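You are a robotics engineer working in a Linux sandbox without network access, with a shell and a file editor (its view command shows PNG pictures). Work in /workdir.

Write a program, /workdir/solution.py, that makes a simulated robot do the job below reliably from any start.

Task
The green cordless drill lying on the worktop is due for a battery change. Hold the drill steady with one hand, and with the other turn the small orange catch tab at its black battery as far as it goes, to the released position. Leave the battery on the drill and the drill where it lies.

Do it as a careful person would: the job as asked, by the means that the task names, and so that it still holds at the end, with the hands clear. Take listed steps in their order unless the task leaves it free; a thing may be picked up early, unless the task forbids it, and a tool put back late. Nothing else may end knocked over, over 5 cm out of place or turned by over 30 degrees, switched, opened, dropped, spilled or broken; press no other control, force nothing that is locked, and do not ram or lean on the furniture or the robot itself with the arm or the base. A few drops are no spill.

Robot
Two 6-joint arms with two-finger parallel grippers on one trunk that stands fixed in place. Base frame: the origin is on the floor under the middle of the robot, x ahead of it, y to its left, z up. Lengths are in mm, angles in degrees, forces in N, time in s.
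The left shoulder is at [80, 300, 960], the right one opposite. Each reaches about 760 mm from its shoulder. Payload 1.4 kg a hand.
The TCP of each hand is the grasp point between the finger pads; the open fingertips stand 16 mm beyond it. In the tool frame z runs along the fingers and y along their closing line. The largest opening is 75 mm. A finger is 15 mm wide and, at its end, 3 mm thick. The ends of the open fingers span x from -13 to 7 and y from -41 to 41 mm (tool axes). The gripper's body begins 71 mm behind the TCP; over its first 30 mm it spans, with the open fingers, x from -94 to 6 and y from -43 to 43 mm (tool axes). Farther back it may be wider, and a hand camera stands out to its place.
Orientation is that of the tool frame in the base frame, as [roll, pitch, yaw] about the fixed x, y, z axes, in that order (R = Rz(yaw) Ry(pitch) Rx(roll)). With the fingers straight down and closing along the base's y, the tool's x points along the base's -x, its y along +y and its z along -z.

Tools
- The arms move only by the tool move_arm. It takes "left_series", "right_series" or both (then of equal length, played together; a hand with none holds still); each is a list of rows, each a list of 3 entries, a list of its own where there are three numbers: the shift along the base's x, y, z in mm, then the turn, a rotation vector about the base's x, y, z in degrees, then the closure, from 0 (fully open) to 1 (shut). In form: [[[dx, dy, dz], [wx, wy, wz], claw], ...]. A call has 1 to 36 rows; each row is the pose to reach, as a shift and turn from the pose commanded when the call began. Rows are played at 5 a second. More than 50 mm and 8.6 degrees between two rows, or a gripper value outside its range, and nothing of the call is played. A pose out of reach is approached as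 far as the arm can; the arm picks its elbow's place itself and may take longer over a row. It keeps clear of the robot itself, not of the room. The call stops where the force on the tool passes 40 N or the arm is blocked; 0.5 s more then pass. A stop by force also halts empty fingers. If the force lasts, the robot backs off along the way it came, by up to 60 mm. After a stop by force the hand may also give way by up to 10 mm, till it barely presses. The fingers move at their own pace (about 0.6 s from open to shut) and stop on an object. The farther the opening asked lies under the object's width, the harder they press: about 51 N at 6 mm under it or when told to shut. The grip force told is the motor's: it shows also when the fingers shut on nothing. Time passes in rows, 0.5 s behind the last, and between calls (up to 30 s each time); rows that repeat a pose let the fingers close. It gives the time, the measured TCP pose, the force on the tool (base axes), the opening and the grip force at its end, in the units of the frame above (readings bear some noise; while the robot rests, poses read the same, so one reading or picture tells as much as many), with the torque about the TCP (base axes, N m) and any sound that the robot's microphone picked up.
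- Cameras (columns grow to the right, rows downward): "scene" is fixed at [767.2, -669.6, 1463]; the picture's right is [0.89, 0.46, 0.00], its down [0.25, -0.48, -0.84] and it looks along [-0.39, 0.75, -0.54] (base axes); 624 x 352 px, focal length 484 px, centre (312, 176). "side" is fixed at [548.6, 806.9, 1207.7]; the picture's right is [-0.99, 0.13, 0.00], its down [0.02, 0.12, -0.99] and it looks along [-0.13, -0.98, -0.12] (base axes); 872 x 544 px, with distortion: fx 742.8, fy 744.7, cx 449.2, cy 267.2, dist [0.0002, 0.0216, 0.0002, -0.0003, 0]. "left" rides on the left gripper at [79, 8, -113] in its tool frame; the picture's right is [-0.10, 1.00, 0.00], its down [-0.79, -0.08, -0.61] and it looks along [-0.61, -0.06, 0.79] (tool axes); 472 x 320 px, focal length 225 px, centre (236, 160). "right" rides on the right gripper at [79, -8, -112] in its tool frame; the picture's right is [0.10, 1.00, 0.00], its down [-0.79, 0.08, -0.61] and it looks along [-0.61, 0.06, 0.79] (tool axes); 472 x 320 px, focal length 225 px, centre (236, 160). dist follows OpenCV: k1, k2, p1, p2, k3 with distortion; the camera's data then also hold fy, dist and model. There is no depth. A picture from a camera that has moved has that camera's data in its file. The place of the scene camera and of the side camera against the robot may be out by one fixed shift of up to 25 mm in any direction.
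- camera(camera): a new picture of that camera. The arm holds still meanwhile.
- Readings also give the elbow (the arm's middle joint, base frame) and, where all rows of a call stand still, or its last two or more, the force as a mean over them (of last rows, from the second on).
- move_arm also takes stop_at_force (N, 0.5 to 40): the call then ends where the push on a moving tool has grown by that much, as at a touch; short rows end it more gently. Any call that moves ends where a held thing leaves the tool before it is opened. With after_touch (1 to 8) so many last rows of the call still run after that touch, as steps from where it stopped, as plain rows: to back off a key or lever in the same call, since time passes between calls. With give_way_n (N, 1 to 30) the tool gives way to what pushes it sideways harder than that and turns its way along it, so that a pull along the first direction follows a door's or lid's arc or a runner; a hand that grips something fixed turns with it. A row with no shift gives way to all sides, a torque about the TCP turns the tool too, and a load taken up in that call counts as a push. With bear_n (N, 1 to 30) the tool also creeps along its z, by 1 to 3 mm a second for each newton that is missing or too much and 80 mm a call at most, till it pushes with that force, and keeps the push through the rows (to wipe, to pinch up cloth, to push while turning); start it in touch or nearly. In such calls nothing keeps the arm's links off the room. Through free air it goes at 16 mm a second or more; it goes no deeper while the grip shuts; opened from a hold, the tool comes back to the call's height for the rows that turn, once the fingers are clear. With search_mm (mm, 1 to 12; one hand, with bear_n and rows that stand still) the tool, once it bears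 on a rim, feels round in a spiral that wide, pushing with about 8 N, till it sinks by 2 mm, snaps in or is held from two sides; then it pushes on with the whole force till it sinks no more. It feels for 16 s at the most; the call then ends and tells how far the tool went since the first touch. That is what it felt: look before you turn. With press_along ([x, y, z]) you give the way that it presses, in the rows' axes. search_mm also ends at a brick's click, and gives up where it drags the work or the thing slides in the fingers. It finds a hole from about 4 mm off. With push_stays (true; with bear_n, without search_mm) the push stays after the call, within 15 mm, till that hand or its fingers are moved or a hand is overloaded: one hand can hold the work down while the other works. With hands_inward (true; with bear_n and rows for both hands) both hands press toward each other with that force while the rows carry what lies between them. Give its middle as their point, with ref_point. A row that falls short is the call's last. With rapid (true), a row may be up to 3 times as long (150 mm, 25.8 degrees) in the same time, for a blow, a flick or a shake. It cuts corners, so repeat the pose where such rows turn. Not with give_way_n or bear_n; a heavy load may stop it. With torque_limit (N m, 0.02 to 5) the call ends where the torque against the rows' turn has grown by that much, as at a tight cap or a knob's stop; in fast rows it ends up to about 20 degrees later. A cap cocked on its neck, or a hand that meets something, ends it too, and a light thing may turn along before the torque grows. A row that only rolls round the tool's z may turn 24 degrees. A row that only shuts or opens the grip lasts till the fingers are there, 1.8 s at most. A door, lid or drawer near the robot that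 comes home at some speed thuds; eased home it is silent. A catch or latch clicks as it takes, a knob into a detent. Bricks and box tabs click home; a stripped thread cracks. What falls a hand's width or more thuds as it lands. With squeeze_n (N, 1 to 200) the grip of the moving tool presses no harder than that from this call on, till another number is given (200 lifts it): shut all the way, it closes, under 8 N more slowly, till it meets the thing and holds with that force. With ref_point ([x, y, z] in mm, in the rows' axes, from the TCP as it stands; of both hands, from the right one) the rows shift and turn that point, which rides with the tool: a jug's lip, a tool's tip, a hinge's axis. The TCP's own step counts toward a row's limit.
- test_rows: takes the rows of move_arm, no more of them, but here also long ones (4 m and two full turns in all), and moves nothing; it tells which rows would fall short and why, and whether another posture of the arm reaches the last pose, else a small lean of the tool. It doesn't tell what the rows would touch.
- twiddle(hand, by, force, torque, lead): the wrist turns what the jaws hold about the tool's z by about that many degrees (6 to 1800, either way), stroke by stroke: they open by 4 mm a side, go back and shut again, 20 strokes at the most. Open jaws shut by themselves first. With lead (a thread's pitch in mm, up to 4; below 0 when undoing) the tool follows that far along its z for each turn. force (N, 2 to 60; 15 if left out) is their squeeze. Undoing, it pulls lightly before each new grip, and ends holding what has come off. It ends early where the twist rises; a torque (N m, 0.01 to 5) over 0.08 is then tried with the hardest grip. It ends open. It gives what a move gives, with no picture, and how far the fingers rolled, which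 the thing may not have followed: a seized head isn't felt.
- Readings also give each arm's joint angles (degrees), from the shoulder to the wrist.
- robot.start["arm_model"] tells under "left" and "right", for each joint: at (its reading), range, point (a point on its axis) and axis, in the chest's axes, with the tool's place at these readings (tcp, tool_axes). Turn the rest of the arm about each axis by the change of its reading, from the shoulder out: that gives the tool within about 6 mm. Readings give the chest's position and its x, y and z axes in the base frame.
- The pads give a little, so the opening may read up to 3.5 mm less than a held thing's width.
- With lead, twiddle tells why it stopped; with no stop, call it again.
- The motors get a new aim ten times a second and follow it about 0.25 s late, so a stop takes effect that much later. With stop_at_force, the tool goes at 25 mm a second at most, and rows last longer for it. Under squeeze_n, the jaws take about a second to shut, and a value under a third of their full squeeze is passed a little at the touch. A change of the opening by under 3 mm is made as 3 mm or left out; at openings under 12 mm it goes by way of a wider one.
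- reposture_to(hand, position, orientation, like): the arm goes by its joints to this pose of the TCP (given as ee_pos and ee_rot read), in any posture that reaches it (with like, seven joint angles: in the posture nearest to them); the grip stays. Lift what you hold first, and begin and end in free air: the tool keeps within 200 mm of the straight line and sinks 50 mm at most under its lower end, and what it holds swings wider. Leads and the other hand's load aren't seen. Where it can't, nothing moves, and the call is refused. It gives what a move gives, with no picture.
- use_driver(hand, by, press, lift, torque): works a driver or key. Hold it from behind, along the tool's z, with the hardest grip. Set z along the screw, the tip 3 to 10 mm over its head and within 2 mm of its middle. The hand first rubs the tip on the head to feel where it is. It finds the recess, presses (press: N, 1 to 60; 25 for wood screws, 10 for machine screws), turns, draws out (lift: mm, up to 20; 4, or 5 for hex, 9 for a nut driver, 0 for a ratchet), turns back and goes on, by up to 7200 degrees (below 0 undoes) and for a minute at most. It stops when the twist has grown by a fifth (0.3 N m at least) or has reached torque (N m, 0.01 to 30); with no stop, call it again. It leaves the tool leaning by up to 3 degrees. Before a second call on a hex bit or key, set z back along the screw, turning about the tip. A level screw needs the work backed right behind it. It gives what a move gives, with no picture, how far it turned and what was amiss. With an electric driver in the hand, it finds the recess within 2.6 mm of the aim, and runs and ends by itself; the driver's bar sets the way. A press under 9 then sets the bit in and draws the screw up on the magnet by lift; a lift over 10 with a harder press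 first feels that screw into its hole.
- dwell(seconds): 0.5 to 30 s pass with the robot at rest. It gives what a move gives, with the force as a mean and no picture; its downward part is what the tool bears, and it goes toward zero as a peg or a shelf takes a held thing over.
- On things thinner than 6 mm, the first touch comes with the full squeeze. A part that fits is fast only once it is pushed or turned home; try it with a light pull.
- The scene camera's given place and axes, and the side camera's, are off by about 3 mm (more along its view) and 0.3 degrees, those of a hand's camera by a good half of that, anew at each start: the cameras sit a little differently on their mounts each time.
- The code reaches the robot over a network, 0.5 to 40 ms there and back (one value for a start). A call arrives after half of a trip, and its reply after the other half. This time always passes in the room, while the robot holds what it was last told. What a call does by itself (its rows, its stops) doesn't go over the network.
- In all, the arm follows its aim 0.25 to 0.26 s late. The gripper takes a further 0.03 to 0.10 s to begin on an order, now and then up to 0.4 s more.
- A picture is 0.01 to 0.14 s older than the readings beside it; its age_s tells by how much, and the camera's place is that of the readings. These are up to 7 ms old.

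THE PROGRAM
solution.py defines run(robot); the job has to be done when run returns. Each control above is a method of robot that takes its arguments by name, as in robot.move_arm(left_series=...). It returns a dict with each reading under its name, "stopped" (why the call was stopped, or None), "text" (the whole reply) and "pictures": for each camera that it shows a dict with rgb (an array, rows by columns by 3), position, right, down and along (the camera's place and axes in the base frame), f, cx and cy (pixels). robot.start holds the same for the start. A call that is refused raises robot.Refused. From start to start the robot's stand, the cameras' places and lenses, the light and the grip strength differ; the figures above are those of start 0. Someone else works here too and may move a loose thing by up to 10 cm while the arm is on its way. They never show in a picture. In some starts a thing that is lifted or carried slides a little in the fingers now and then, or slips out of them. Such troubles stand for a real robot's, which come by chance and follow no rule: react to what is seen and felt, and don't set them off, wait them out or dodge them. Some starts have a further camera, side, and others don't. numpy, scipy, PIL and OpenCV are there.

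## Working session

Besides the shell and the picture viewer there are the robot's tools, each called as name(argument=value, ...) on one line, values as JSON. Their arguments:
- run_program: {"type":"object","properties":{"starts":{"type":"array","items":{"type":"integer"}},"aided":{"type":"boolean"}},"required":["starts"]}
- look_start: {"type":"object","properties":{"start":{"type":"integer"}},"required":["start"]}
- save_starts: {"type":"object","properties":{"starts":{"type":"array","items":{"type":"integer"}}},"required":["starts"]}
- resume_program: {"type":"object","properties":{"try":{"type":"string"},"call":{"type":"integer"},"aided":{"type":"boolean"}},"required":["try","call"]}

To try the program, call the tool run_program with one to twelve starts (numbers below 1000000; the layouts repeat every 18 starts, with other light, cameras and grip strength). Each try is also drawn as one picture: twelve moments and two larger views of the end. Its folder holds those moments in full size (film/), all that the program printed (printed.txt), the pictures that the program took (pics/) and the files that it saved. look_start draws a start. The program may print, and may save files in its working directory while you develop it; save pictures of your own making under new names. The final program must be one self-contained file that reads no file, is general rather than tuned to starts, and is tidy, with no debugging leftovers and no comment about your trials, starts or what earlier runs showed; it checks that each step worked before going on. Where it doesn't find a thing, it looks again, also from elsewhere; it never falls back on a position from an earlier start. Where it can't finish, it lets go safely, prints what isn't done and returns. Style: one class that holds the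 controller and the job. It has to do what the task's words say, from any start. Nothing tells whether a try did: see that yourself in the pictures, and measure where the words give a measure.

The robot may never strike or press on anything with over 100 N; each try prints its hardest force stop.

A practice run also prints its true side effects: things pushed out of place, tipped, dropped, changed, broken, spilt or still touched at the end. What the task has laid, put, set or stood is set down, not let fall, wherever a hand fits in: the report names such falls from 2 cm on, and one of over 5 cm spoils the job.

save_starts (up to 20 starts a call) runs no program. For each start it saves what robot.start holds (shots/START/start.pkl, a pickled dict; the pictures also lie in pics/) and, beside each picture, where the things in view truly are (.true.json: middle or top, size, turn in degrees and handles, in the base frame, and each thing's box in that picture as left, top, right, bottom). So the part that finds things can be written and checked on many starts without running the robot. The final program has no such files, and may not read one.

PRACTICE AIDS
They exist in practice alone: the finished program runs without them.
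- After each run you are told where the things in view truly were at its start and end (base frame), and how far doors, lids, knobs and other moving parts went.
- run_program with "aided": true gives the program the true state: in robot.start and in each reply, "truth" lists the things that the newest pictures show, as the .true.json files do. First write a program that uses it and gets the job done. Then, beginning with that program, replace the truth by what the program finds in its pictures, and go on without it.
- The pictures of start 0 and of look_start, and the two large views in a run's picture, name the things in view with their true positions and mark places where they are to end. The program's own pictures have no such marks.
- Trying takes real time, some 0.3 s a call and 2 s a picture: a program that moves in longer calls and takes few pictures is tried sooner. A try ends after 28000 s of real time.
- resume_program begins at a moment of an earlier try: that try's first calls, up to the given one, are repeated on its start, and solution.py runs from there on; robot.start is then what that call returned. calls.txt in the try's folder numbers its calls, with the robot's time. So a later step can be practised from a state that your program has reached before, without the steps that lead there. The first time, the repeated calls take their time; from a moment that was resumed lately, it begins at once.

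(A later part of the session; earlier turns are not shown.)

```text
truly, at the end (base frame, mm): cordless drill middle [510.0, -62.0, 948.0], turned 173.0 degrees; cordless drill battery catch middle [541.0, 44.0, 948.0], turned to 59.9 degrees (shut 0.0, open 60.0); hex key middle [385.0, -128.0, 922.0], turned -80.0 degrees; spanner middle [395.0, -462.0, 924.0], turned -96.0 degrees; glue gun power switch middle [558.0, -309.0, 982.0], turned to -7.0 degrees (shut -7.0, open 7.0); audio jack middle [528.0, 248.0, 926.0], turned -70.0 degrees; boring bit middle [562.0, 376.0, 931.0], turned -90.0 degrees; cordless drill direction slider middle [534.0, -148.0, 948.0], slid to 0.0 (shut 0.0, open 14.0); glue gun middle [598.0, -341.0, 948.0], turned 34.0 degrees; safety goggles middle [510.0, -541.0, 957.0], turned -90.0 degrees; drill battery middle [464.0, 34.0, 948.0], turned -156.0 degrees; clear bit tray middle [590.0, 362.0, 940.0], turned -90.0 degrees; boring bit middle [590.0, 376.0, 933.0], turned -90.0 degrees; cordless drill trigger middle [522.0, -70.0, 948.0], slid to -0.0 (shut 0.0, open 8.0); boring bit middle [618.0, 376.0, 934.0], turned -90.0 degrees; cordless drill chuck middle [622.0, -86.0, 948.0], turned to -0.8 degrees (shut 0.0, open 360.0)
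truly, parts that move: cordless drill battery catch turns from 0 (shut) to 60 (open) degrees: 0 at the start, 0 to 60 on the way, 59.9 at the end; glue gun power switch turns from -7 (shut) to 7 (open) degrees: -7 at the start, -7 to -7 on the way, -7 at the end; moisture meter power switch turns from -7 (shut) to 7 (open) degrees: -7 at the start, -7 to -7 on the way, -7 at the end; cordless drill direction slider slides from 0 (shut) to 14 (open) mm: 0 at the start, 0 to 0 on the way, 0 at the end; cordless drill trigger slides from 0 (shut) to 8 (open) mm: -0 at the start, -0 to -0 on the way, -0 at the end; drill press chuck guard turns from 0 (shut) to 85 (open) degrees: 0 at the start, 0 to 0 on the way, 0 at the end; cordless drill chuck turns from 0 (shut) to 360 (open) degrees: -0 at the start, -0.8 to -0 on the way, -0.8 at the end
Done: the catch is at its released stop, and the hands are clear.

start 6605: the program ran to its end; ended at 92 s after 88 calls; force stops 0; side effects: none; picture: runs/018_start6605/film.png
truly, at the start (base frame, mm): cordless drill middle [507.0, -59.0, 948.0], turned 177.0 degrees; cordless drill battery catch middle [498.0, 56.0, 948.0], turned to 0.0 degrees (shut 0.0, open 60.0); spanner middle [395.0, -462.0, 924.0], turned -96.0 degrees; audio jack middle [528.0, 248.0, 926.0], turned -70.0 degrees; safety goggles middle [510.0, -541.0, 957.0], turned -90.0 degrees; clear bit tray middle [590.0, 362.0, 940.0], turned -90.0 degrees; drill battery middle [456.0, 34.0, 948.0], turned -156.0 degrees; boring bit middle [618.0, 376.0, 934.0], turned -90.0 degrees; glue gun power switch middle [558.0, -309.0, 982.0], turned to -7.0 degrees (shut -7.0, open 7.0); hex key middle [385.0, -128.0, 922.0], turned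 -80.0 degrees; glue gun middle [598.0, -341.0, 948.0], turned 34.0 degrees; glue gun trigger middle [592.0, -355.0, 948.0], slid to -0.0 (shut 0.0, open 8.0); moisture meter middle [509.0, -722.0, 933.0], turned 8.0 degrees; cross screwdriver middle [405.0, -811.0, 935.0], turned -82.0 degrees; moisture meter power switch middle [515.0, -765.0, 952.0], turned to -7.0 degrees (shut -7.0, open 7.0); cordless drill trigger middle [519.0, -67.0, 948.0], slid to -0.0 (shut 0.0, open 8.0)
truly, at the end (base frame, mm): cordless drill middle [508.0, -62.0, 948.0], turned 174.0 degrees; cordless drill battery catch middle [537.0, 45.0, 948.0], turned to 59.9 degrees (shut 0.0, open 60.0); hex key middle [385.0, -128.0, 922.0], turned -80.0 degrees; spanner middle [395.0, -462.0, 924.0], turned -96.0 degrees; glue gun power switch middle [558.0, -309.0, 982.0], turned to -7.0 degrees (shut -7.0, open 7.0); audio jack middle [528.0, 248.0, 926.0], turned -70.0 degrees; cordless drill direction slider middle [533.0, -147.0, 948.0], slid to 0.0 (shut 0.0, open 14.0); glue gun middle [598.0, -341.0, 948.0], turned 34.0 degrees; safety goggles middle [510.0, -541.0, 957.0], turned -90.0 degrees; glue gun trigger middle [592.0, -355.0, 948.0], slid to -0.0 (shut 0.0, open 8.0); drill battery middle [460.0, 33.0, 948.0], turned -154.0 degrees; clear bit tray middle [590.0, 362.0, 940.0], turned -90.0 degrees; cordless drill trigger middle [520.0, -70.0, 948.0], slid to -0.0 (shut 0.0, open 8.0); boring bit middle [618.0, 376.0, 934.0], turned -90.0 degrees; cordless drill chuck middle [620.0, -84.0, 948.0], turned to -0.1 degrees (shut 0.0, open 360.0); drill press chuck guard middle [582.0, 585.0, 1236.0], turned to 0.0 degrees (shut 0.0, open 85.0)
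truly, parts that move: cordless drill battery catch turns from 0 (shut) to 60 (open) degrees: 0 at the start, 0 to 59.9 on the way, 59.9 at the end; glue gun power switch turns from -7 (shut) to 7 (open) degrees: -7 at the start, -7 to -7 on the way, -7 at the end; glue gun trigger slides from 0 (shut) to 8 (open) mm: -0 at the start, -0 to -0 on the way, -0 at the end; moisture meter power switch turns from -7 (shut) to 7 (open) degrees: -7 at the start, -7 to -7 on the way, -7 at the end; cordless drill trigger slides from 0 (shut) to 8 (open) mm: -0 at the start, -0 to -0 on the way, -0 at the end; drill press chuck guard turns from 0 (shut) to 85 (open) degrees: 0 at the start, 0 to 0 on the way, 0 at the end; cordless drill direction slider slides from 0 (shut) to 14 (open) mm: 0 at the start, 0 to 0 on the way, 0 at the end; cordless drill chuck turns from 0 (shut) to 360 (open) degrees: -0 at the start, -0.1 to -0 on the way, -0.1 at the end
Done: the catch is at its released stop, and the hands are clear.

start 7706: the program ran to its end; ended at 97 s after 94 calls; force stops 0; side effects: none; picture: runs/018_start7706/film.png
truly, at the start (base frame, mm): cordless drill middle [507.0, -59.0, 948.0], turned 177.0 degrees; cordless drill battery catch middle [498.0, 56.0, 948.0], turned to 0.0 degrees (shut 0.0, open 60.0); spanner middle [395.0, -462.0, 924.0], turned -96.0 degrees; audio jack middle [528.0, 248.0, 926.0], turned -70.0 degrees; safety goggles middle [510.0, -541.0, 957.0], turned -90.0 degrees; boring bit middle [562.0, 376.0, 931.0], turned -90.0 degrees; clear bit tray middle [590.0, 362.0, 940.0], turned -90.0 degrees; boring bit middle [590.0, 376.0, 933.0], turned -90.0 degrees; drill battery middle [456.0, 34.0,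 948.0], turned -156.0 degrees; boring bit middle [618.0, 376.0, 934.0], turned -90.0 degrees; glue gun power switch middle [558.0, -309.0, 982.0], turned to -7.0 degrees (shut -7.0, open 7.0); hex key middle [385.0, -128.0, 922.0], turned -80.0 degrees; glue gun middle [598.0, -341.0, 948.0], turned 34.0 degrees; cross screwdriver middle [405.0, -811.0, 935.0], turned -82.0 degrees; glue gun trigger middle [592.0, -355.0, 948.0], slid to -0.0 (shut 0.0, open 8.0); moisture meter middle [509.0, -722.0, 933.0], turned 8.0 degrees
truly, at the end (base frame, mm): cordless drill middle [511.0, -62.0, 948.0], turned 173.0 degrees; cordless drill battery catch middle [542.0, 44.0, 948.0], turned to 60.0 degrees (shut 0.0, open 60.0); hex key middle [385.0, -128.0, 922.0], turned -80.0 degrees; spanner middle [395.0, -462.0, 924.0], turned -96.0 degrees; glue gun power switch middle [558.0, -309.0, 982.0], turned to -7.0 degrees (shut -7.0, open 7.0); audio jack middle [528.0, 248.0, 926.0], turned -70.0 degrees; boring bit middle [562.0, 376.0, 931.0], turned -90.0 degrees; cordless drill direction slider middle [535.0, -148.0, 948.0], slid to 0.0 (shut 0.0, open 14.0); glue gun middle [598.0, -341.0, 948.0], turned 34.0 degrees; safety goggles middle [510.0, -541.0, 957.0], turned -90.0 degrees; glue gun trigger middle [592.0, -355.0, 948.0], slid to -0.0 (shut 0.0, open 8.0); drill battery middle [464.0, 33.0, 948.0], turned -155.0 degrees; clear bit tray middle [590.0, 362.0, 940.0], turned -90.0 degrees; boring bit middle [590.0, 376.0, 933.0], turned -90.0 degrees; cordless drill trigger middle [523.0, -70.0, 948.0], slid to -0.0 (shut 0.0, open 8.0); boring bit middle [618.0, 376.0, 934.0], turned -90.0 degrees
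truly, parts that move: cordless drill battery catch turns from 0 (shut) to 60 (open) degrees: 0 at the start, 0 to 60 on the way, 60 at the end; glue gun power switch turns from -7 (shut) to 7 (open) degrees: -7 at the start, -7 to -7 on the way, -7 at the end; glue gun trigger slides from 0 (shut) to 8 (open) mm: -0 at the start, -0 to -0 on the way, -0 at the end; cordless drill direction slider slides from 0 (shut) to 14 (open) mm: 0 at the start, 0 to 0 on the way, 0 at the end; cordless drill trigger slides from 0 (shut) to 8 (open) mm: -0 at the start, -0 to -0 on the way, -0 at the end; cordless drill chuck turns from 0 (shut) to 360 (open) degrees: -0 at the start, -0 to -0 on the way, 0 at the end
Done: the catch is at its released stop, and the hands are clear.

start 8807: the program ran to its end; ended at 97 s after 95 calls; force stops 0; side effects: none; picture: runs/018_start8807/film.png
truly, at the start (base frame, mm): cordless drill middle [507.0, -59.0, 948.0], turned 177.0 degrees; cordless drill battery catch middle [498.0, 56.0, 948.0], turned to 0.0 degrees (shut 0.0, open 60.0); spanner middle [395.0, -462.0, 924.0], turned -96.0 degrees; audio jack middle [528.0, 248.0, 926.0], turned -70.0 degrees; safety goggles middle [510.0, -541.0, 957.0], turned -90.0 degrees; boring bit middle [562.0, 376.0, 931.0], turned -90.0 degrees; clear bit tray middle [590.0, 362.0, 940.0], turned -90.0 degrees; boring bit middle [590.0, 376.0, 933.0], turned -90.0 degrees; drill battery middle [456.0, 34.0, 948.0], turned -156.0 degrees; boring bit middle [618.0, 376.0, 934.0], turned -90.0 degrees; glue gun power switch middle [558.0, -309.0, 982.0], turned to -7.0 degrees (shut -7.0, open 7.0); hex key middle [385.0, -128.0, 922.0], turned -80.0 degrees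; glue gun middle [598.0, -341.0, 948.0], turned 34.0 degrees; cross screwdriver middle [405.0, -811.0, 935.0], turned -82.0 degrees; moisture meter middle [509.0, -722.0, 933.0], turned 8.0 degrees; moisture meter power switch middle [515.0, -765.0, 952.0], turned to -7.0 degrees (shut -7.0, open 7.0)
truly, at the end (base frame, mm): cordless drill middle [508.0, -64.0, 948.0], turned 179.0 degrees; cordless drill battery catch middle [540.0, 43.0, 948.0], turned to 59.9 degrees (shut 0.0, open 60.0); hex key middle [385.0, -128.0, 922.0], turned -80.0 degrees; spanner middle [395.0, -462.0, 924.0], turned -96.0 degrees; glue gun power switch middle [558.0, -309.0, 982.0], turned to -7.0 degrees (shut -7.0, open 7.0); audio jack middle [528.0, 248.0, 926.0], turned -70.0 degrees; cordless drill direction slider middle [532.0, -149.0, 948.0], slid to 0.0 (shut 0.0, open 14.0); boring bit middle [562.0, 376.0, 931.0], turned -90.0 degrees; glue gun middle [598.0, -341.0, 948.0], turned 34.0 degrees; safety goggles middle [510.0, -541.0, 957.0], turned -90.0 degrees; clear bit tray middle [590.0, 362.0, 940.0], turned -90.0 degrees; boring bit middle [590.0, 376.0, 933.0], turned -90.0 degrees; drill battery middle [462.0, 33.0, 948.0], turned -157.0 degrees; cordless drill trigger middle [520.0, -72.0, 948.0], slid to -0.0 (shut 0.0, open 8.0); boring bit middle [618.0, 376.0, 934.0], turned -90.0 degrees; cordless drill chuck middle [620.0, -88.0, 948.0], turned to -0.6 degrees (shut 0.0, open 360.0)
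truly, parts that move: cordless drill battery catch turns from 0 (shut) to 60 (open) degrees: 0 at the start, 0 to 60 on the way, 59.9 at the end; glue gun power switch turns from -7 (shut) to 7 (open) degrees: -7 at the start, -7 to -7 on the way, -7 at the end; moisture meter power switch turns from -7 (shut) to 7 (open) degrees: -7 at the start, -7 to -7 on the way, -7 at the end; cordless drill trigger slides from 0 (shut) to 8 (open) mm: -0 at the start, -0 to -0 on the way, -0 at the end; drill press chuck guard turns from 0 (shut) to 85 (open) degrees: 0 at the start, 0 to 0 on the way, 0 at the end; cordless drill chuck turns from 0 (shut) to 360 (open) degrees: -0 at the start, -0.6 to -0 on the way, -0.6 at the end; cordless drill direction slider slides from 0 (shut) to 14 (open) mm: 0 at the start, 0 to 0 on the way, 0 at the end
Done: the catch is at its released stop, and the hands are clear.

start 9908: the program ran to its end; ended at 100 s after 99 calls; force stops 0; side effects: none; picture: runs/018_start9908/film.png
truly, at the start (base frame, mm): cordless drill middle [507.0, -59.0, 948.0], turned 177.0 degrees; cordless drill battery catch middle [498.0, 56.0, 948.0], turned to 0.0 degrees (shut 0.0, open 60.0); spanner middle [395.0, -462.0, 924.0], turned -96.0 degrees; audio jack middle [528.0, 248.0, 926.0], turned -70.0 degrees; safety goggles middle [510.0, -541.0, 957.0], turned -90.0 degrees; boring bit middle [562.0, 376.0, 931.0], turned -90.0 degrees; clear bit tray middle [590.0, 362.0, 940.0], turned -90.0 degrees; boring bit middle [590.0, 376.0, 933.0], turned -90.0 degrees; drill battery middle [456.0, 34.0, 948.0], turned -156.0 degrees; boring bit middle [618.0, 376.0, 934.0], turned -90.0 degrees; glue gun power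 switch middle [558.0, -309.0, 982.0], turned to -7.0 degrees (shut -7.0, open 7.0); hex key middle [385.0, -128.0, 922.0], turned -80.0 degrees; glue gun middle [598.0, -341.0, 948.0], turned 34.0 degrees; glue gun trigger middle [592.0, -355.0, 948.0], slid to -0.0 (shut 0.0, open 8.0); moisture meter middle [509.0, -722.0, 933.0], turned 8.0 degrees; cross screwdriver middle [405.0, -811.0, 935.0], turned -82.0 degrees
truly, at the end (base frame, mm): cordless drill middle [508.0, -63.0, 948.0], turned 178.0 degrees; cordless drill battery catch middle [537.0, 45.0, 948.0], turned to 60.0 degrees (shut 0.0, open 60.0); hex key middle [385.0, -128.0, 922.0], turned -80.0 degrees; spanner middle [395.0, -462.0, 924.0], turned -96.0 degrees; glue gun power switch middle [558.0, -309.0, 982.0], turned to -7.0 degrees (shut -7.0, open 7.0); audio jack middle [528.0, 248.0, 926.0], turned -70.0 degrees; cordless drill direction slider middle [533.0, -148.0, 948.0], slid to 0.0 (shut 0.0, open 14.0); boring bit middle [562.0, 376.0, 931.0], turned -90.0 degrees; glue gun middle [598.0, -341.0, 948.0], turned 34.0 degrees; safety goggles middle [510.0, -541.0, 957.0], turned -90.0 degrees; glue gun trigger middle [592.0, -355.0, 948.0], slid to -0.0 (shut 0.0, open 8.0); drill battery middle [459.0, 33.0, 948.0], turned -155.0 degrees; clear bit tray middle [590.0, 362.0, 940.0], turned -90.0 degrees; boring bit middle [590.0, 376.0, 933.0], turned -90.0 degrees; cordless drill trigger middle [520.0, -70.0, 948.0], slid to -0.0 (shut 0.0, open 8.0); boring bit middle [618.0, 376.0, 934.0], turned -90.0 degrees
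truly, parts that move: cordless drill battery catch turns from 0 (shut) to 60 (open) degrees: 0 at the start, 0 to 60 on the way, 60 at the end; glue gun power switch turns from -7 (shut) to 7 (open) degrees: -7 at the start, -7 to -7 on the way, -7 at the end; glue gun trigger slides from 0 (shut) to 8 (open) mm: -0 at the start, -0 to -0 on the way, -0 at the end; cordless drill direction slider slides from 0 (shut) to 14 (open) mm: 0 at the start, 0 to 0 on the way, 0 at the end; cordless drill trigger slides from 0 (shut) to 8 (open) mm: -0 at the start, -0 to -0 on the way, -0 at the end; cordless drill chuck turns from 0 (shut) to 360 (open) degrees: -0 at the start, -0 to -0 on the way, -0 at the end
Done: the catch is at its released stop, and the hands are clear.

start 11009: the program ran to its end; ended at 94 s after 89 calls; force stops 0; side effects: none; picture: runs/018_start11009/film.png
truly, at the start (base frame, mm): cordless drill middle [507.0, -59.0, 948.0], turned 177.0 degrees; cordless drill battery catch middle [498.0, 56.0, 948.0], turned to 0.0 degrees (shut 0.0, open 60.0); spanner middle [395.0, -462.0, 924.0], turned -96.0 degrees; audio jack middle [528.0, 248.0, 926.0], turned -70.0 degrees; safety goggles middle [510.0, -541.0, 957.0], turned -90.0 degrees; boring bit middle [562.0, 376.0, 931.0], turned -90.0 degrees; clear bit tray middle [590.0, 362.0, 940.0], turned -90.0 degrees; boring bit middle [590.0, 376.0, 933.0], turned -90.0 degrees; drill battery middle [456.0, 34.0, 948.0], turned -156.0 degrees; boring bit middle [618.0, 376.0, 934.0], turned -90.0 degrees; glue gun power switch middle [558.0, -309.0, 982.0], turned to -7.0 degrees (shut -7.0, open 7.0); hex key middle [385.0, -128.0, 922.0], turned -80.0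 degrees; glue gun middle [598.0, -341.0, 948.0], turned 34.0 degrees; cross screwdriver middle [405.0, -811.0, 935.0], turned -82.0 degrees; moisture meter middle [509.0, -722.0, 933.0], turned 8.0 degrees; moisture meter power switch middle [515.0, -765.0, 952.0], turned to -7.0 degrees (shut -7.0, open 7.0)
truly, at the end (base frame, mm): cordless drill middle [510.0, -64.0, 948.0], turned 179.0 degrees; cordless drill battery catch middle [541.0, 42.0, 948.0], turned to 59.9 degrees (shut 0.0, open 60.0); hex key middle [385.0, -128.0, 922.0], turned -80.0 degrees; spanner middle [395.0, -462.0, 924.0], turned -96.0 degrees; glue gun power switch middle [558.0, -309.0, 982.0], turned to -7.0 degrees (shut -7.0, open 7.0); audio jack middle [528.0, 248.0, 926.0], turned -70.0 degrees; boring bit middle [562.0, 376.0, 931.0], turned -90.0 degrees; glue gun middle [598.0, -341.0, 948.0], turned 34.0 degrees; safety goggles middle [510.0, -541.0, 957.0], turned -90.0 degrees; clear bit tray middle [590.0, 362.0, 940.0], turned -90.0 degrees; boring bit middle [590.0, 376.0, 933.0], turned -90.0 degrees; drill battery middle [464.0, 32.0, 948.0], turned -156.0 degrees; cordless drill trigger middle [521.0, -72.0, 948.0], slid to -0.0 (shut 0.0, open 8.0); boring bit middle [618.0, 376.0, 934.0], turned -90.0 degrees; cordless drill chuck middle [621.0, -89.0, 948.0], turned to -0.0 degrees (shut 0.0, open 360.0); drill press chuck guard middle [582.0, 585.0, 1236.0], turned to 0.0 degrees (shut 0.0, open 85.0)
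truly, parts that move: cordless drill battery catch turns from 0 (shut) to 60 (open) degrees: 0 at the start, 0 to 60 on the way, 59.9 at the end; glue gun power switch turns from -7 (shut) to 7 (open) degrees: -7 at the start, -7 to -7 on the way, -7 at the end; moisture meter power switch turns from -7 (shut) to 7 (open) degrees: -7 at the start, -7 to -7 on the way, -7 at the end; cordless drill direction slider slides from 0 (shut) to 14 (open) mm: 0 at the start, 0 to 0 on the way, 0 at the end; cordless drill trigger slides from 0 (shut) to 8 (open) mm: -0 at the start, -0 to -0 on the way, -0 at the end; drill press chuck guard turns from 0 (shut) to 85 (open) degrees: 0 at the start, 0 to 0 on the way, 0 at the end; cordless drill chuck turns from 0 (shut) to 360 (open) degrees: -0 at the start, -0 to -0 on the way, -0 at the end
Done: the catch is at its released stop, and the hands are clear.

start 12110: the program ran to its end; ended at 91 s after 84 calls; force stops 0; side effects: none; picture: runs/018_start12110/film.png
truly, at the start (base frame, mm): cordless drill middle [507.0, -59.0, 948.0], turned 177.0 degrees; cordless drill battery catch middle [498.0, 56.0, 948.0], turned to 0.0 degrees (shut 0.0, open 60.0); spanner middle [395.0, -462.0, 924.0], turned -96.0 degrees; audio jack middle [528.0, 248.0, 926.0], turned -70.0 degrees; safety goggles middle [510.0, -541.0, 957.0], turned -90.0 degrees; boring bit middle [562.0, 376.0, 931.0], turned -90.0 degrees; clear bit tray middle [590.0, 362.0, 940.0], turned -90.0 degrees; boring bit middle [590.0, 376.0, 933.0], turned -90.0 degrees; drill battery middle [456.0, 34.0, 948.0], turned -156.0 degrees; boring bit middle [618.0, 376.0, 934.0], turned -90.0 degrees; glue gun power switch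 middle [558.0, -309.0, 982.0], turned to -7.0 degrees (shut -7.0, open 7.0); hex key middle [385.0, -128.0, 922.0], turned -80.0 degrees; cross screwdriver middle [405.0, -811.0, 935.0], turned -82.0 degrees; moisture meter middle [509.0, -722.0, 933.0], turned 8.0 degrees; glue gun middle [598.0, -341.0, 948.0], turned 34.0 degrees; glue gun trigger middle [592.0, -355.0, 948.0], slid to -0.0 (shut 0.0, open 8.0)
truly, at the end (base frame, mm): cordless drill middle [509.0, -59.0, 948.0], turned 177.0 degrees; cordless drill battery catch middle [534.0, 50.0, 948.0], turned to 60.0 degrees (shut 0.0, open 60.0); hex key middle [385.0, -128.0, 922.0], turned -80.0 degrees; spanner middle [395.0, -462.0, 924.0], turned -96.0 degrees; glue gun power switch middle [558.0, -309.0, 982.0], turned to -7.0 degrees (shut -7.0, open 7.0); audio jack middle [528.0, 248.0, 926.0], turned -70.0 degrees; boring bit middle [562.0, 376.0, 931.0], turned -90.0 degrees; glue gun middle [598.0, -341.0, 948.0], turned 34.0 degrees; cordless drill direction slider middle [538.0, -143.0, 948.0], slid to 0.0 (shut 0.0, open 14.0); safety goggles middle [510.0, -541.0, 957.0], turned -90.0 degrees; drill battery middle [457.0, 34.0, 948.0], turned -150.0 degrees; glue gun trigger middle [592.0, -355.0, 948.0], slid to -0.0 (shut 0.0, open 8.0); clear bit tray middle [590.0, 362.0, 940.0], turned -90.0 degrees; boring bit middle [590.0, 376.0, 933.0], turned -90.0 degrees; cordless drill trigger middle [522.0, -66.0, 948.0], slid to -0.0 (shut 0.0, open 8.0); boring bit middle [618.0, 376.0, 934.0], turned -90.0 degrees
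truly, parts that move: cordless drill battery catch turns from 0 (shut) to 60 (open) degrees: 0 at the start, 0 to 60 on the way, 60 at the end; glue gun power switch turns from -7 (shut) to 7 (open) degrees: -7 at the start, -7 to -7 on the way, -7 at the end; glue gun trigger slides from 0 (shut) to 8 (open) mm: -0 at the start, -0 to -0 on the way, -0 at the end; cordless drill direction slider slides from 0 (shut) to 14 (open) mm: 0 at the start, 0 to 0 on the way, 0 at the end; cordless drill trigger slides from 0 (shut) to 8 (open) mm: -0 at the start, -0 to -0 on the way, -0 at the end; cordless drill chuck turns from 0 (shut) to 360 (open) degrees: -0 at the start, -0 to 0.4 on the way, 0.4 at the end
Done: the catch is at its released stop, and the hands are clear.

start 13211: the program ran to its end; ended at 90 s after 86 calls; force stops 0; side effects: none; picture: runs/018_start13211/film.png
truly, at the start (base frame, mm): cordless drill middle [507.0, -59.0, 948.0], turned 177.0 degrees; cordless drill battery catch middle [498.0, 56.0, 948.0], turned to 0.0 degrees (shut 0.0, open 60.0); spanner middle [395.0, -462.0, 924.0], turned -96.0 degrees; audio jack middle [528.0, 248.0, 926.0], turned -70.0 degrees; safety goggles middle [510.0, -541.0, 957.0], turned -90.0 degrees; boring bit middle [562.0, 376.0, 931.0], turned -90.0 degrees; clear bit tray middle [590.0, 362.0, 940.0], turned -90.0 degrees; boring bit middle [590.0, 376.0, 933.0], turned -90.0 degrees; drill battery middle [456.0, 34.0, 948.0], turned -156.0 degrees; boring bit middle [618.0, 376.0, 934.0], turned -90.0 degrees; glue gun power switch middle [558.0, -309.0, 982.0], turned to -7.0 degrees (shut -7.0, open 7.0); hex key middle [385.0, -128.0, 922.0], turned -80.0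 degrees; glue gun middle [598.0, -341.0, 948.0], turned 34.0 degrees; moisture meter middle [509.0, -722.0, 933.0], turned 8.0 degrees; cross screwdriver middle [405.0, -811.0, 935.0], turned -82.0 degrees; moisture meter power switch middle [515.0, -765.0, 952.0], turned to -7.0 degrees (shut -7.0, open 7.0)
truly, at the end (base frame, mm): cordless drill middle [507.0, -62.0, 948.0], turned 175.0 degrees; cordless drill battery catch middle [535.0, 46.0, 948.0], turned to 60.0 degrees (shut 0.0, open 60.0); hex key middle [385.0, -128.0, 922.0], turned -80.0 degrees; spanner middle [395.0, -462.0, 924.0], turned -96.0 degrees; glue gun power switch middle [558.0, -309.0, 982.0], turned to -7.0 degrees (shut -7.0, open 7.0); audio jack middle [528.0, 248.0, 926.0], turned -70.0 degrees; cordless drill direction slider middle [532.0, -147.0, 948.0], slid to -0.0 (shut 0.0, open 14.0); boring bit middle [562.0, 376.0, 931.0], turned -90.0 degrees; glue gun middle [598.0, -341.0, 948.0], turned 34.0 degrees; safety goggles middle [510.0, -541.0, 957.0], turned -90.0 degrees; drill battery middle [458.0, 33.0, 948.0], turned -154.0 degrees; clear bit tray middle [590.0, 362.0, 940.0], turned -90.0 degrees; boring bit middle [590.0, 376.0, 933.0], turned -90.0 degrees; cordless drill trigger middle [519.0, -69.0, 948.0], slid to -0.0 (shut 0.0, open 8.0); boring bit middle [618.0, 376.0, 934.0], turned -90.0 degrees; cordless drill chuck middle [619.0, -83.0, 948.0], turned to 0.0 degrees (shut 0.0, open 360.0)
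truly, parts that move: cordless drill battery catch turns from 0 (shut) to 60 (open) degrees: 0 at the start, 0 to 60 on the way, 60 at the end; glue gun power switch turns from -7 (shut) to 7 (open) degrees: -7 at the start, -7 to -7 on the way, -7 at the end; moisture meter power switch turns from -7 (shut) to 7 (open) degrees: -7 at the start, -7 to -7 on the way, -7 at the end; cordless drill direction slider slides from 0 (shut) to 14 (open) mm: 0 at the start, 0 to 0 on the way, -0 at the end; cordless drill trigger slides from 0 (shut) to 8 (open) mm: -0 at the start, -0 to -0 on the way, -0 at the end; cordless drill chuck turns from 0 (shut) to 360 (open) degrees: -0 at the start, -0 to -0 on the way, 0 at the end
Done: the catch is at its released stop, and the hands are clear.

start 14312: the program ran to its end; ended at 86 s after 80 calls; force stops 0; side effects: none; picture: runs/018_start14312/film.png
truly, at the start (base frame, mm): cordless drill middle [507.0, -59.0, 948.0], turned 177.0 degrees; cordless drill battery catch middle [498.0, 56.0, 948.0], turned to 0.0 degrees (shut 0.0, open 60.0); spanner middle [395.0, -462.0, 924.0], turned -96.0 degrees; audio jack middle [528.0, 248.0, 926.0], turned -70.0 degrees; safety goggles middle [510.0, -541.0, 957.0], turned -90.0 degrees; boring bit middle [562.0, 376.0, 931.0], turned -90.0 degrees; clear bit tray middle [590.0, 362.0, 940.0], turned -90.0 degrees; boring bit middle [590.0, 376.0, 933.0], turned -90.0 degrees; drill battery middle [456.0, 34.0, 948.0], turned -156.0 degrees; boring bit middle [618.0, 376.0, 934.0], turned -90.0 degrees; glue gun power switch middle [558.0, -309.0, 982.0], turned to -7.0 degrees (shut -7.0, open 7.0); hex key middle [385.0, -128.0, 922.0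], turned -80.0 degrees; glue gun middle [598.0, -341.0, 948.0], turned 34.0 degrees; cross screwdriver middle [405.0, -811.0, 935.0], turned -82.0 degrees; glue gun trigger middle [592.0, -355.0, 948.0], slid to -0.0 (shut 0.0, open 8.0); moisture meter middle [509.0, -722.0, 933.0], turned 8.0 degrees
truly, at the end (base frame, mm): cordless drill middle [510.0, -62.0, 948.0], turned 174.0 degrees; cordless drill battery catch middle [540.0, 45.0, 948.0], turned to 59.9 degrees (shut 0.0, open 60.0); hex key middle [385.0, -128.0, 922.0], turned -80.0 degrees; spanner middle [395.0, -462.0, 924.0], turned -96.0 degrees; glue gun power switch middle [558.0, -309.0, 982.0], turned to -7.0 degrees (shut -7.0, open 7.0); cordless drill direction slider middle [535.0, -147.0, 948.0], slid to 0.0 (shut 0.0, open 14.0); boring bit middle [562.0, 376.0, 931.0], turned -90.0 degrees; glue gun middle [598.0, -341.0, 948.0], turned 34.0 degrees; safety goggles middle [510.0, -541.0, 957.0], turned -90.0 degrees; glue gun trigger middle [592.0, -355.0, 948.0], slid to -0.0 (shut 0.0, open 8.0); drill battery middle [462.0, 33.0, 948.0], turned -154.0 degrees; clear bit tray middle [590.0, 362.0, 940.0], turned -90.0 degrees; boring bit middle [590.0, 376.0, 933.0], turned -90.0 degrees; cordless drill trigger middle [522.0, -70.0, 948.0], slid to -0.0 (shut 0.0, open 8.0); boring bit middle [618.0, 376.0, 934.0], turned -90.0 degrees; cordless drill chuck middle [622.0, -85.0, 948.0], turned to -0.0 degrees (shut 0.0, open 360.0)
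truly, parts that move: cordless drill battery catch turns from 0 (shut) to 60 (open) degrees: 0 at the start, 0 to 60 on the way, 59.9 at the end; glue gun power switch turns from -7 (shut) to 7 (open) degrees: -7 at the start, -7 to -7 on the way, -7 at the end; glue gun trigger slides from 0 (shut) to 8 (open) mm: -0 at the start, -0 to -0 on the way, -0 at the end; cordless drill direction slider slides from 0 (shut) to 14 (open) mm: 0 at the start, 0 to 0 on the way, 0 at the end; cordless drill trigger slides from 0 (shut) to 8 (open) mm: -0 at the start, -0 to -0 on the way, -0 at the end; cordless drill chuck turns from 0 (shut) to 360 (open) degrees: -0 at the start, -0 to -0 on the way, -0 at the end; drill press chuck guard turns from 0 (shut) to 85 (open) degrees: 0 at the start, 0 to 0 on the way, 0 at the end
Done: the catch is at its released stop, and the hands are clear.
```

run_program(starts=[19998,27001,36003,45022,54060,72007,90099,126010,222222,360013,540033,900016])

```text
start 19998: the program ran to its end; ended at 96 s after 92 calls; force stops 0; side effects: none; picture: runs/019_start19998/film.png
truly, at the start (base frame, mm): cordless drill middle [557.0, -109.0, 948.0], turned 177.0 degrees; cordless drill battery catch middle [548.0, 6.0, 948.0], turned to 0.0 degrees (shut 0.0, open 60.0); hex key middle [435.0, -178.0, 922.0], turned -80.0 degrees; spanner middle [445.0, -512.0, 924.0], turned -96.0 degrees; audio jack middle [578.0, 198.0, 926.0], turned -70.0 degrees; cordless drill direction slider middle [585.0, -194.0, 948.0], slid to 0.0 (shut 0.0, open 14.0); boring bit middle [612.0, 326.0, 931.0], turned -90.0 degrees; glue gun power switch middle [608.0, -359.0, 982.0], turned to -7.0 degrees (shut -7.0, open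 7.0); cordless drill trigger middle [569.0, -117.0, 948.0], slid to -0.0 (shut 0.0, open 8.0); clear bit tray middle [640.0, 312.0, 940.0], turned -90.0 degrees; boring bit middle [640.0, 326.0, 933.0], turned -90.0 degrees; glue gun middle [648.0, -391.0, 948.0], turned 34.0 degrees; drill battery middle [506.0, -16.0, 948.0], turned -156.0 degrees; boring bit middle [668.0, 326.0, 934.0], turned -90.0 degrees; safety goggles middle [560.0, -591.0, 957.0], turned -90.0 degrees; cordless drill chuck middle [669.0, -128.0, 948.0], turned to -0.0 degrees (shut 0.0, open 360.0)
truly, at the end (base frame, mm): cordless drill middle [556.0, -112.0, 948.0], turned 174.0 degrees; cordless drill battery catch middle [585.0, -4.0, 948.0], turned to 60.0 degrees (shut 0.0, open 60.0); hex key middle [435.0, -178.0, 922.0], turned -80.0 degrees; spanner middle [445.0, -512.0, 924.0], turned -96.0 degrees; glue gun power switch middle [608.0, -359.0, 982.0], turned to -7.0 degrees (shut -7.0, open 7.0); cordless drill direction slider middle [581.0, -197.0, 948.0], slid to 0.0 (shut 0.0, open 14.0); audio jack middle [578.0, 198.0, 926.0], turned -70.0 degrees; cordless drill trigger middle [568.0, -119.0, 948.0], slid to -0.0 (shut 0.0, open 8.0); boring bit middle [612.0, 326.0, 931.0], turned -90.0 degrees; glue gun middle [648.0, -391.0, 948.0], turned 34.0 degrees; drill battery middle [508.0, -17.0, 948.0], turned -154.0 degrees; boring bit middle [640.0, 326.0, 933.0], turned -90.0 degrees; clear bit tray middle [640.0, 312.0, 940.0], turned -90.0 degrees; safety goggles middle [560.0, -591.0, 957.0], turned -90.0 degrees; boring bit middle [668.0, 326.0, 934.0], turned -90.0 degrees; drill press chuck guard middle [632.0, 535.0, 1236.0], turned to 0.0 degrees (shut 0.0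, open 85.0)
truly, parts that move: cordless drill battery catch turns from 0 (shut) to 60 (open) degrees: 0 at the start, 0 to 60 on the way, 60 at the end; cordless drill direction slider slides from 0 (shut) to 14 (open) mm: 0 at the start, 0 to 0 on the way, 0 at the end; glue gun power switch turns from -7 (shut) to 7 (open) degrees: -7 at the start, -7 to -7 on the way, -7 at the end; cordless drill trigger slides from 0 (shut) to 8 (open) mm: -0 at the start, -0 to -0 on the way, -0 at the end; cordless drill chuck turns from 0 (shut) to 360 (open) degrees: -0 at the start, -1 to -0 on the way, -1 at the end; drill press chuck guard turns from 0 (shut) to 85 (open) degrees: 0 at the start, 0 to 0 on the way, 0 at the end
Done: the catch is at its released stop, and the hands are clear.

start 27001: the program ran to its end; ended at 96 s after 92 calls; force stops 0; side effects: none; picture: runs/019_start27001/film.png
truly, at the start (base frame, mm): cordless drill middle [507.0, -109.0, 948.0], turned 177.0 degrees; cordless drill battery catch middle [498.0, 6.0, 948.0], turned to 0.0 degrees (shut 0.0, open 60.0); spanner middle [395.0, -512.0, 924.0], turned -96.0 degrees; audio jack middle [528.0, 198.0, 926.0], turned -70.0 degrees; boring bit middle [562.0, 326.0, 931.0], turned -90.0 degrees; safety goggles middle [510.0, -591.0, 957.0], turned -90.0 degrees; boring bit middle [590.0, 326.0, 933.0], turned -90.0 degrees; clear bit tray middle [590.0, 312.0, 940.0], turned -90.0 degrees; hex key middle [385.0, -178.0, 922.0], turned -80.0 degrees; boring bit middle [618.0, 326.0, 934.0], turned -90.0 degrees; glue gun power switch middle [558.0, -359.0, 982.0], turned to -7.0 degrees (shut -7.0, open 7.0); glue gun middle [598.0, -391.0, 948.0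], turned 34.0 degrees; drill battery middle [456.0, -16.0, 948.0], turned -156.0 degrees; glue gun trigger middle [592.0, -405.0, 948.0], slid to -0.0 (shut 0.0, open 8.0); cordless drill direction slider middle [535.0, -194.0, 948.0], slid to 0.0 (shut 0.0, open 14.0); drill press chuck guard middle [582.0, 535.0, 1236.0], turned to 0.0 degrees (shut 0.0, open 85.0)
truly, at the end (base frame, mm): cordless drill middle [507.0, -111.0, 948.0], turned 175.0 degrees; cordless drill battery catch middle [535.0, -4.0, 948.0], turned to 60.0 degrees (shut 0.0, open 60.0); hex key middle [385.0, -178.0, 922.0], turned -80.0 degrees; glue gun power switch middle [558.0, -359.0, 982.0], turned to -7.0 degrees (shut -7.0, open 7.0); spanner middle [395.0, -512.0, 924.0], turned -96.0 degrees; cordless drill direction slider middle [533.0, -196.0, 948.0], slid to 0.0 (shut 0.0, open 14.0); audio jack middle [528.0, 198.0, 926.0], turned -70.0 degrees; boring bit middle [562.0, 326.0, 931.0], turned -90.0 degrees; cordless drill trigger middle [519.0, -119.0, 948.0], slid to -0.0 (shut 0.0, open 8.0); glue gun middle [598.0, -391.0, 948.0], turned 34.0 degrees; boring bit middle [590.0, 326.0, 933.0], turned -90.0 degrees; clear bit tray middle [590.0, 312.0, 940.0], turned -90.0 degrees; glue gun trigger middle [592.0, -405.0, 948.0], slid to -0.0 (shut 0.0, open 8.0); drill battery middle [458.0, -17.0, 948.0], turned -153.0 degrees; boring bit middle [618.0, 326.0, 934.0], turned -90.0 degrees; safety goggles middle [510.0, -591.0, 957.0], turned -90.0 degrees
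truly, parts that move: cordless drill battery catch turns from 0 (shut) to 60 (open) degrees: 0 at the start, 0 to 60 on the way, 60 at the end; glue gun power switch turns from -7 (shut) to 7 (open) degrees: -7 at the start, -7 to -7 on the way, -7 at the end; glue gun trigger slides from 0 (shut) to 8 (open) mm: -0 at the start, -0 to -0 on the way, -0 at the end; cordless drill direction slider slides from 0 (shut) to 14 (open) mm: 0 at the start, 0 to 0 on the way, 0 at the end; drill press chuck guard turns from 0 (shut) to 85 (open) degrees: 0 at the start, 0 to 0 on the way, 0 at the end; cordless drill trigger slides from 0 (shut) to 8 (open) mm: -0 at the start, -0 to -0 on the way, -0 at the end; cordless drill chuck turns from 0 (shut) to 360 (open) degrees: -0 at the start, -0 to -0 on the way, -0 at the end
Done: the catch is at its released stop, and the hands are clear.

start 36003: the program ran to its end; ended at 102 s after 96 calls; force stops 0; side effects: none; picture: runs/019_start36003/film.png
truly, at the start (base frame, mm): cordless drill middle [557.0, -109.0, 948.0], turned 177.0 degrees; cordless drill battery catch middle [548.0, 6.0, 948.0], turned to 0.0 degrees (shut 0.0, open 60.0); hex key middle [435.0, -178.0, 922.0], turned -80.0 degrees; spanner middle [445.0, -512.0, 924.0], turned -96.0 degrees; audio jack middle [578.0, 198.0, 926.0], turned -70.0 degrees; cordless drill direction slider middle [585.0, -194.0, 948.0], slid to 0.0 (shut 0.0, open 14.0); boring bit middle [612.0, 326.0, 931.0], turned -90.0 degrees; glue gun power switch middle [608.0, -359.0, 982.0], turned to -7.0 degrees (shut -7.0, open 7.0); cordless drill trigger middle [569.0, -117.0, 948.0], slid to -0.0 (shut 0.0, open 8.0); clear bit tray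 middle [640.0, 312.0, 940.0], turned -90.0 degrees; boring bit middle [640.0, 326.0, 933.0], turned -90.0 degrees; glue gun middle [648.0, -391.0, 948.0], turned 34.0 degrees; drill battery middle [506.0, -16.0, 948.0], turned -156.0 degrees; boring bit middle [668.0, 326.0, 934.0], turned -90.0 degrees; safety goggles middle [560.0, -591.0, 957.0], turned -90.0 degrees; cordless drill chuck middle [669.0, -128.0, 948.0], turned to -0.0 degrees (shut 0.0, open 360.0)
truly, at the end (base frame, mm): cordless drill middle [559.0, -113.0, 948.0], turned 179.0 degrees; cordless drill battery catch middle [590.0, -6.0, 948.0], turned to 60.0 degrees (shut 0.0, open 60.0); hex key middle [435.0, -178.0, 922.0], turned -80.0 degrees; spanner middle [445.0, -512.0, 924.0], turned -96.0 degrees; glue gun power switch middle [608.0, -359.0, 982.0], turned to -7.0 degrees (shut -7.0, open 7.0); cordless drill direction slider middle [583.0, -198.0, 948.0], slid to 0.0 (shut 0.0, open 14.0); audio jack middle [578.0, 198.0, 926.0], turned -70.0 degrees; cordless drill trigger middle [571.0, -121.0, 948.0], slid to -0.0 (shut 0.0, open 8.0); boring bit middle [612.0, 326.0, 931.0], turned -90.0 degrees; glue gun middle [648.0, -391.0, 948.0], turned 34.0 degrees; drill battery middle [512.0, -17.0, 948.0], turned -156.0 degrees; boring bit middle [640.0, 326.0, 933.0], turned -90.0 degrees; clear bit tray middle [640.0, 312.0, 940.0], turned -90.0 degrees; safety goggles middle [560.0, -591.0, 957.0], turned -90.0 degrees; boring bit middle [668.0, 326.0, 934.0], turned -90.0 degrees; cordless drill chuck middle [671.0, -137.0, 948.0], turned to 0.0 degrees (shut 0.0, open 360.0)
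truly, parts that move: cordless drill battery catch turns from 0 (shut) to 60 (open) degrees: 0 at the start, 0 to 60 on the way, 60 at the end; cordless drill direction slider slides from 0 (shut) to 14 (open) mm: 0 at the start, 0 to 0 on the way, 0 at the end; glue gun power switch turns from -7 (shut) to 7 (open) degrees: -7 at the start, -7 to -7 on the way, -7 at the end; cordless drill trigger slides from 0 (shut) to 8 (open) mm: -0 at the start, -0 to -0 on the way, -0 at the end; cordless drill chuck turns from 0 (shut) to 360 (open) degrees: -0 at the start, -0 to -0 on the way, 0 at the end; drill press chuck guard turns from 0 (shut) to 85 (open) degrees: 0 at the start, 0 to 0 on the way, 0 at the end
Done: the catch is at its released stop, and the hands are clear.

start 45022: the program ran to its end; ended at 98 s after 95 calls; force stops 0; side effects: none; picture: runs/019_start45022/film.png
truly, at the start (base frame, mm): cordless drill middle [507.0, -109.0, 948.0], turned 177.0 degrees; cordless drill battery catch middle [498.0, 6.0, 948.0], turned to 0.0 degrees (shut 0.0, open 60.0); spanner middle [395.0, -512.0, 924.0], turned -96.0 degrees; audio jack middle [528.0, 198.0, 926.0], turned -70.0 degrees; boring bit middle [562.0, 326.0, 931.0], turned -90.0 degrees; safety goggles middle [510.0, -591.0, 957.0], turned -90.0 degrees; boring bit middle [590.0, 326.0, 933.0], turned -90.0 degrees; clear bit tray middle [590.0, 312.0, 940.0], turned -90.0 degrees; hex key middle [385.0, -178.0, 922.0], turned -80.0 degrees; boring bit middle [618.0, 326.0, 934.0], turned -90.0 degrees; glue gun power switch middle [558.0, -359.0, 982.0], turned to -7.0 degrees (shut -7.0, open 7.0); drill battery middle [456.0, -16.0, 948.0], turned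 -156.0 degrees; glue gun middle [598.0, -391.0, 948.0], turned 34.0 degrees; glue gun trigger middle [592.0, -405.0, 948.0], slid to -0.0 (shut 0.0, open 8.0); cordless drill direction slider middle [535.0, -194.0, 948.0], slid to 0.0 (shut 0.0, open 14.0); drill press chuck guard middle [582.0, 535.0, 1236.0], turned to 0.0 degrees (shut 0.0, open 85.0)
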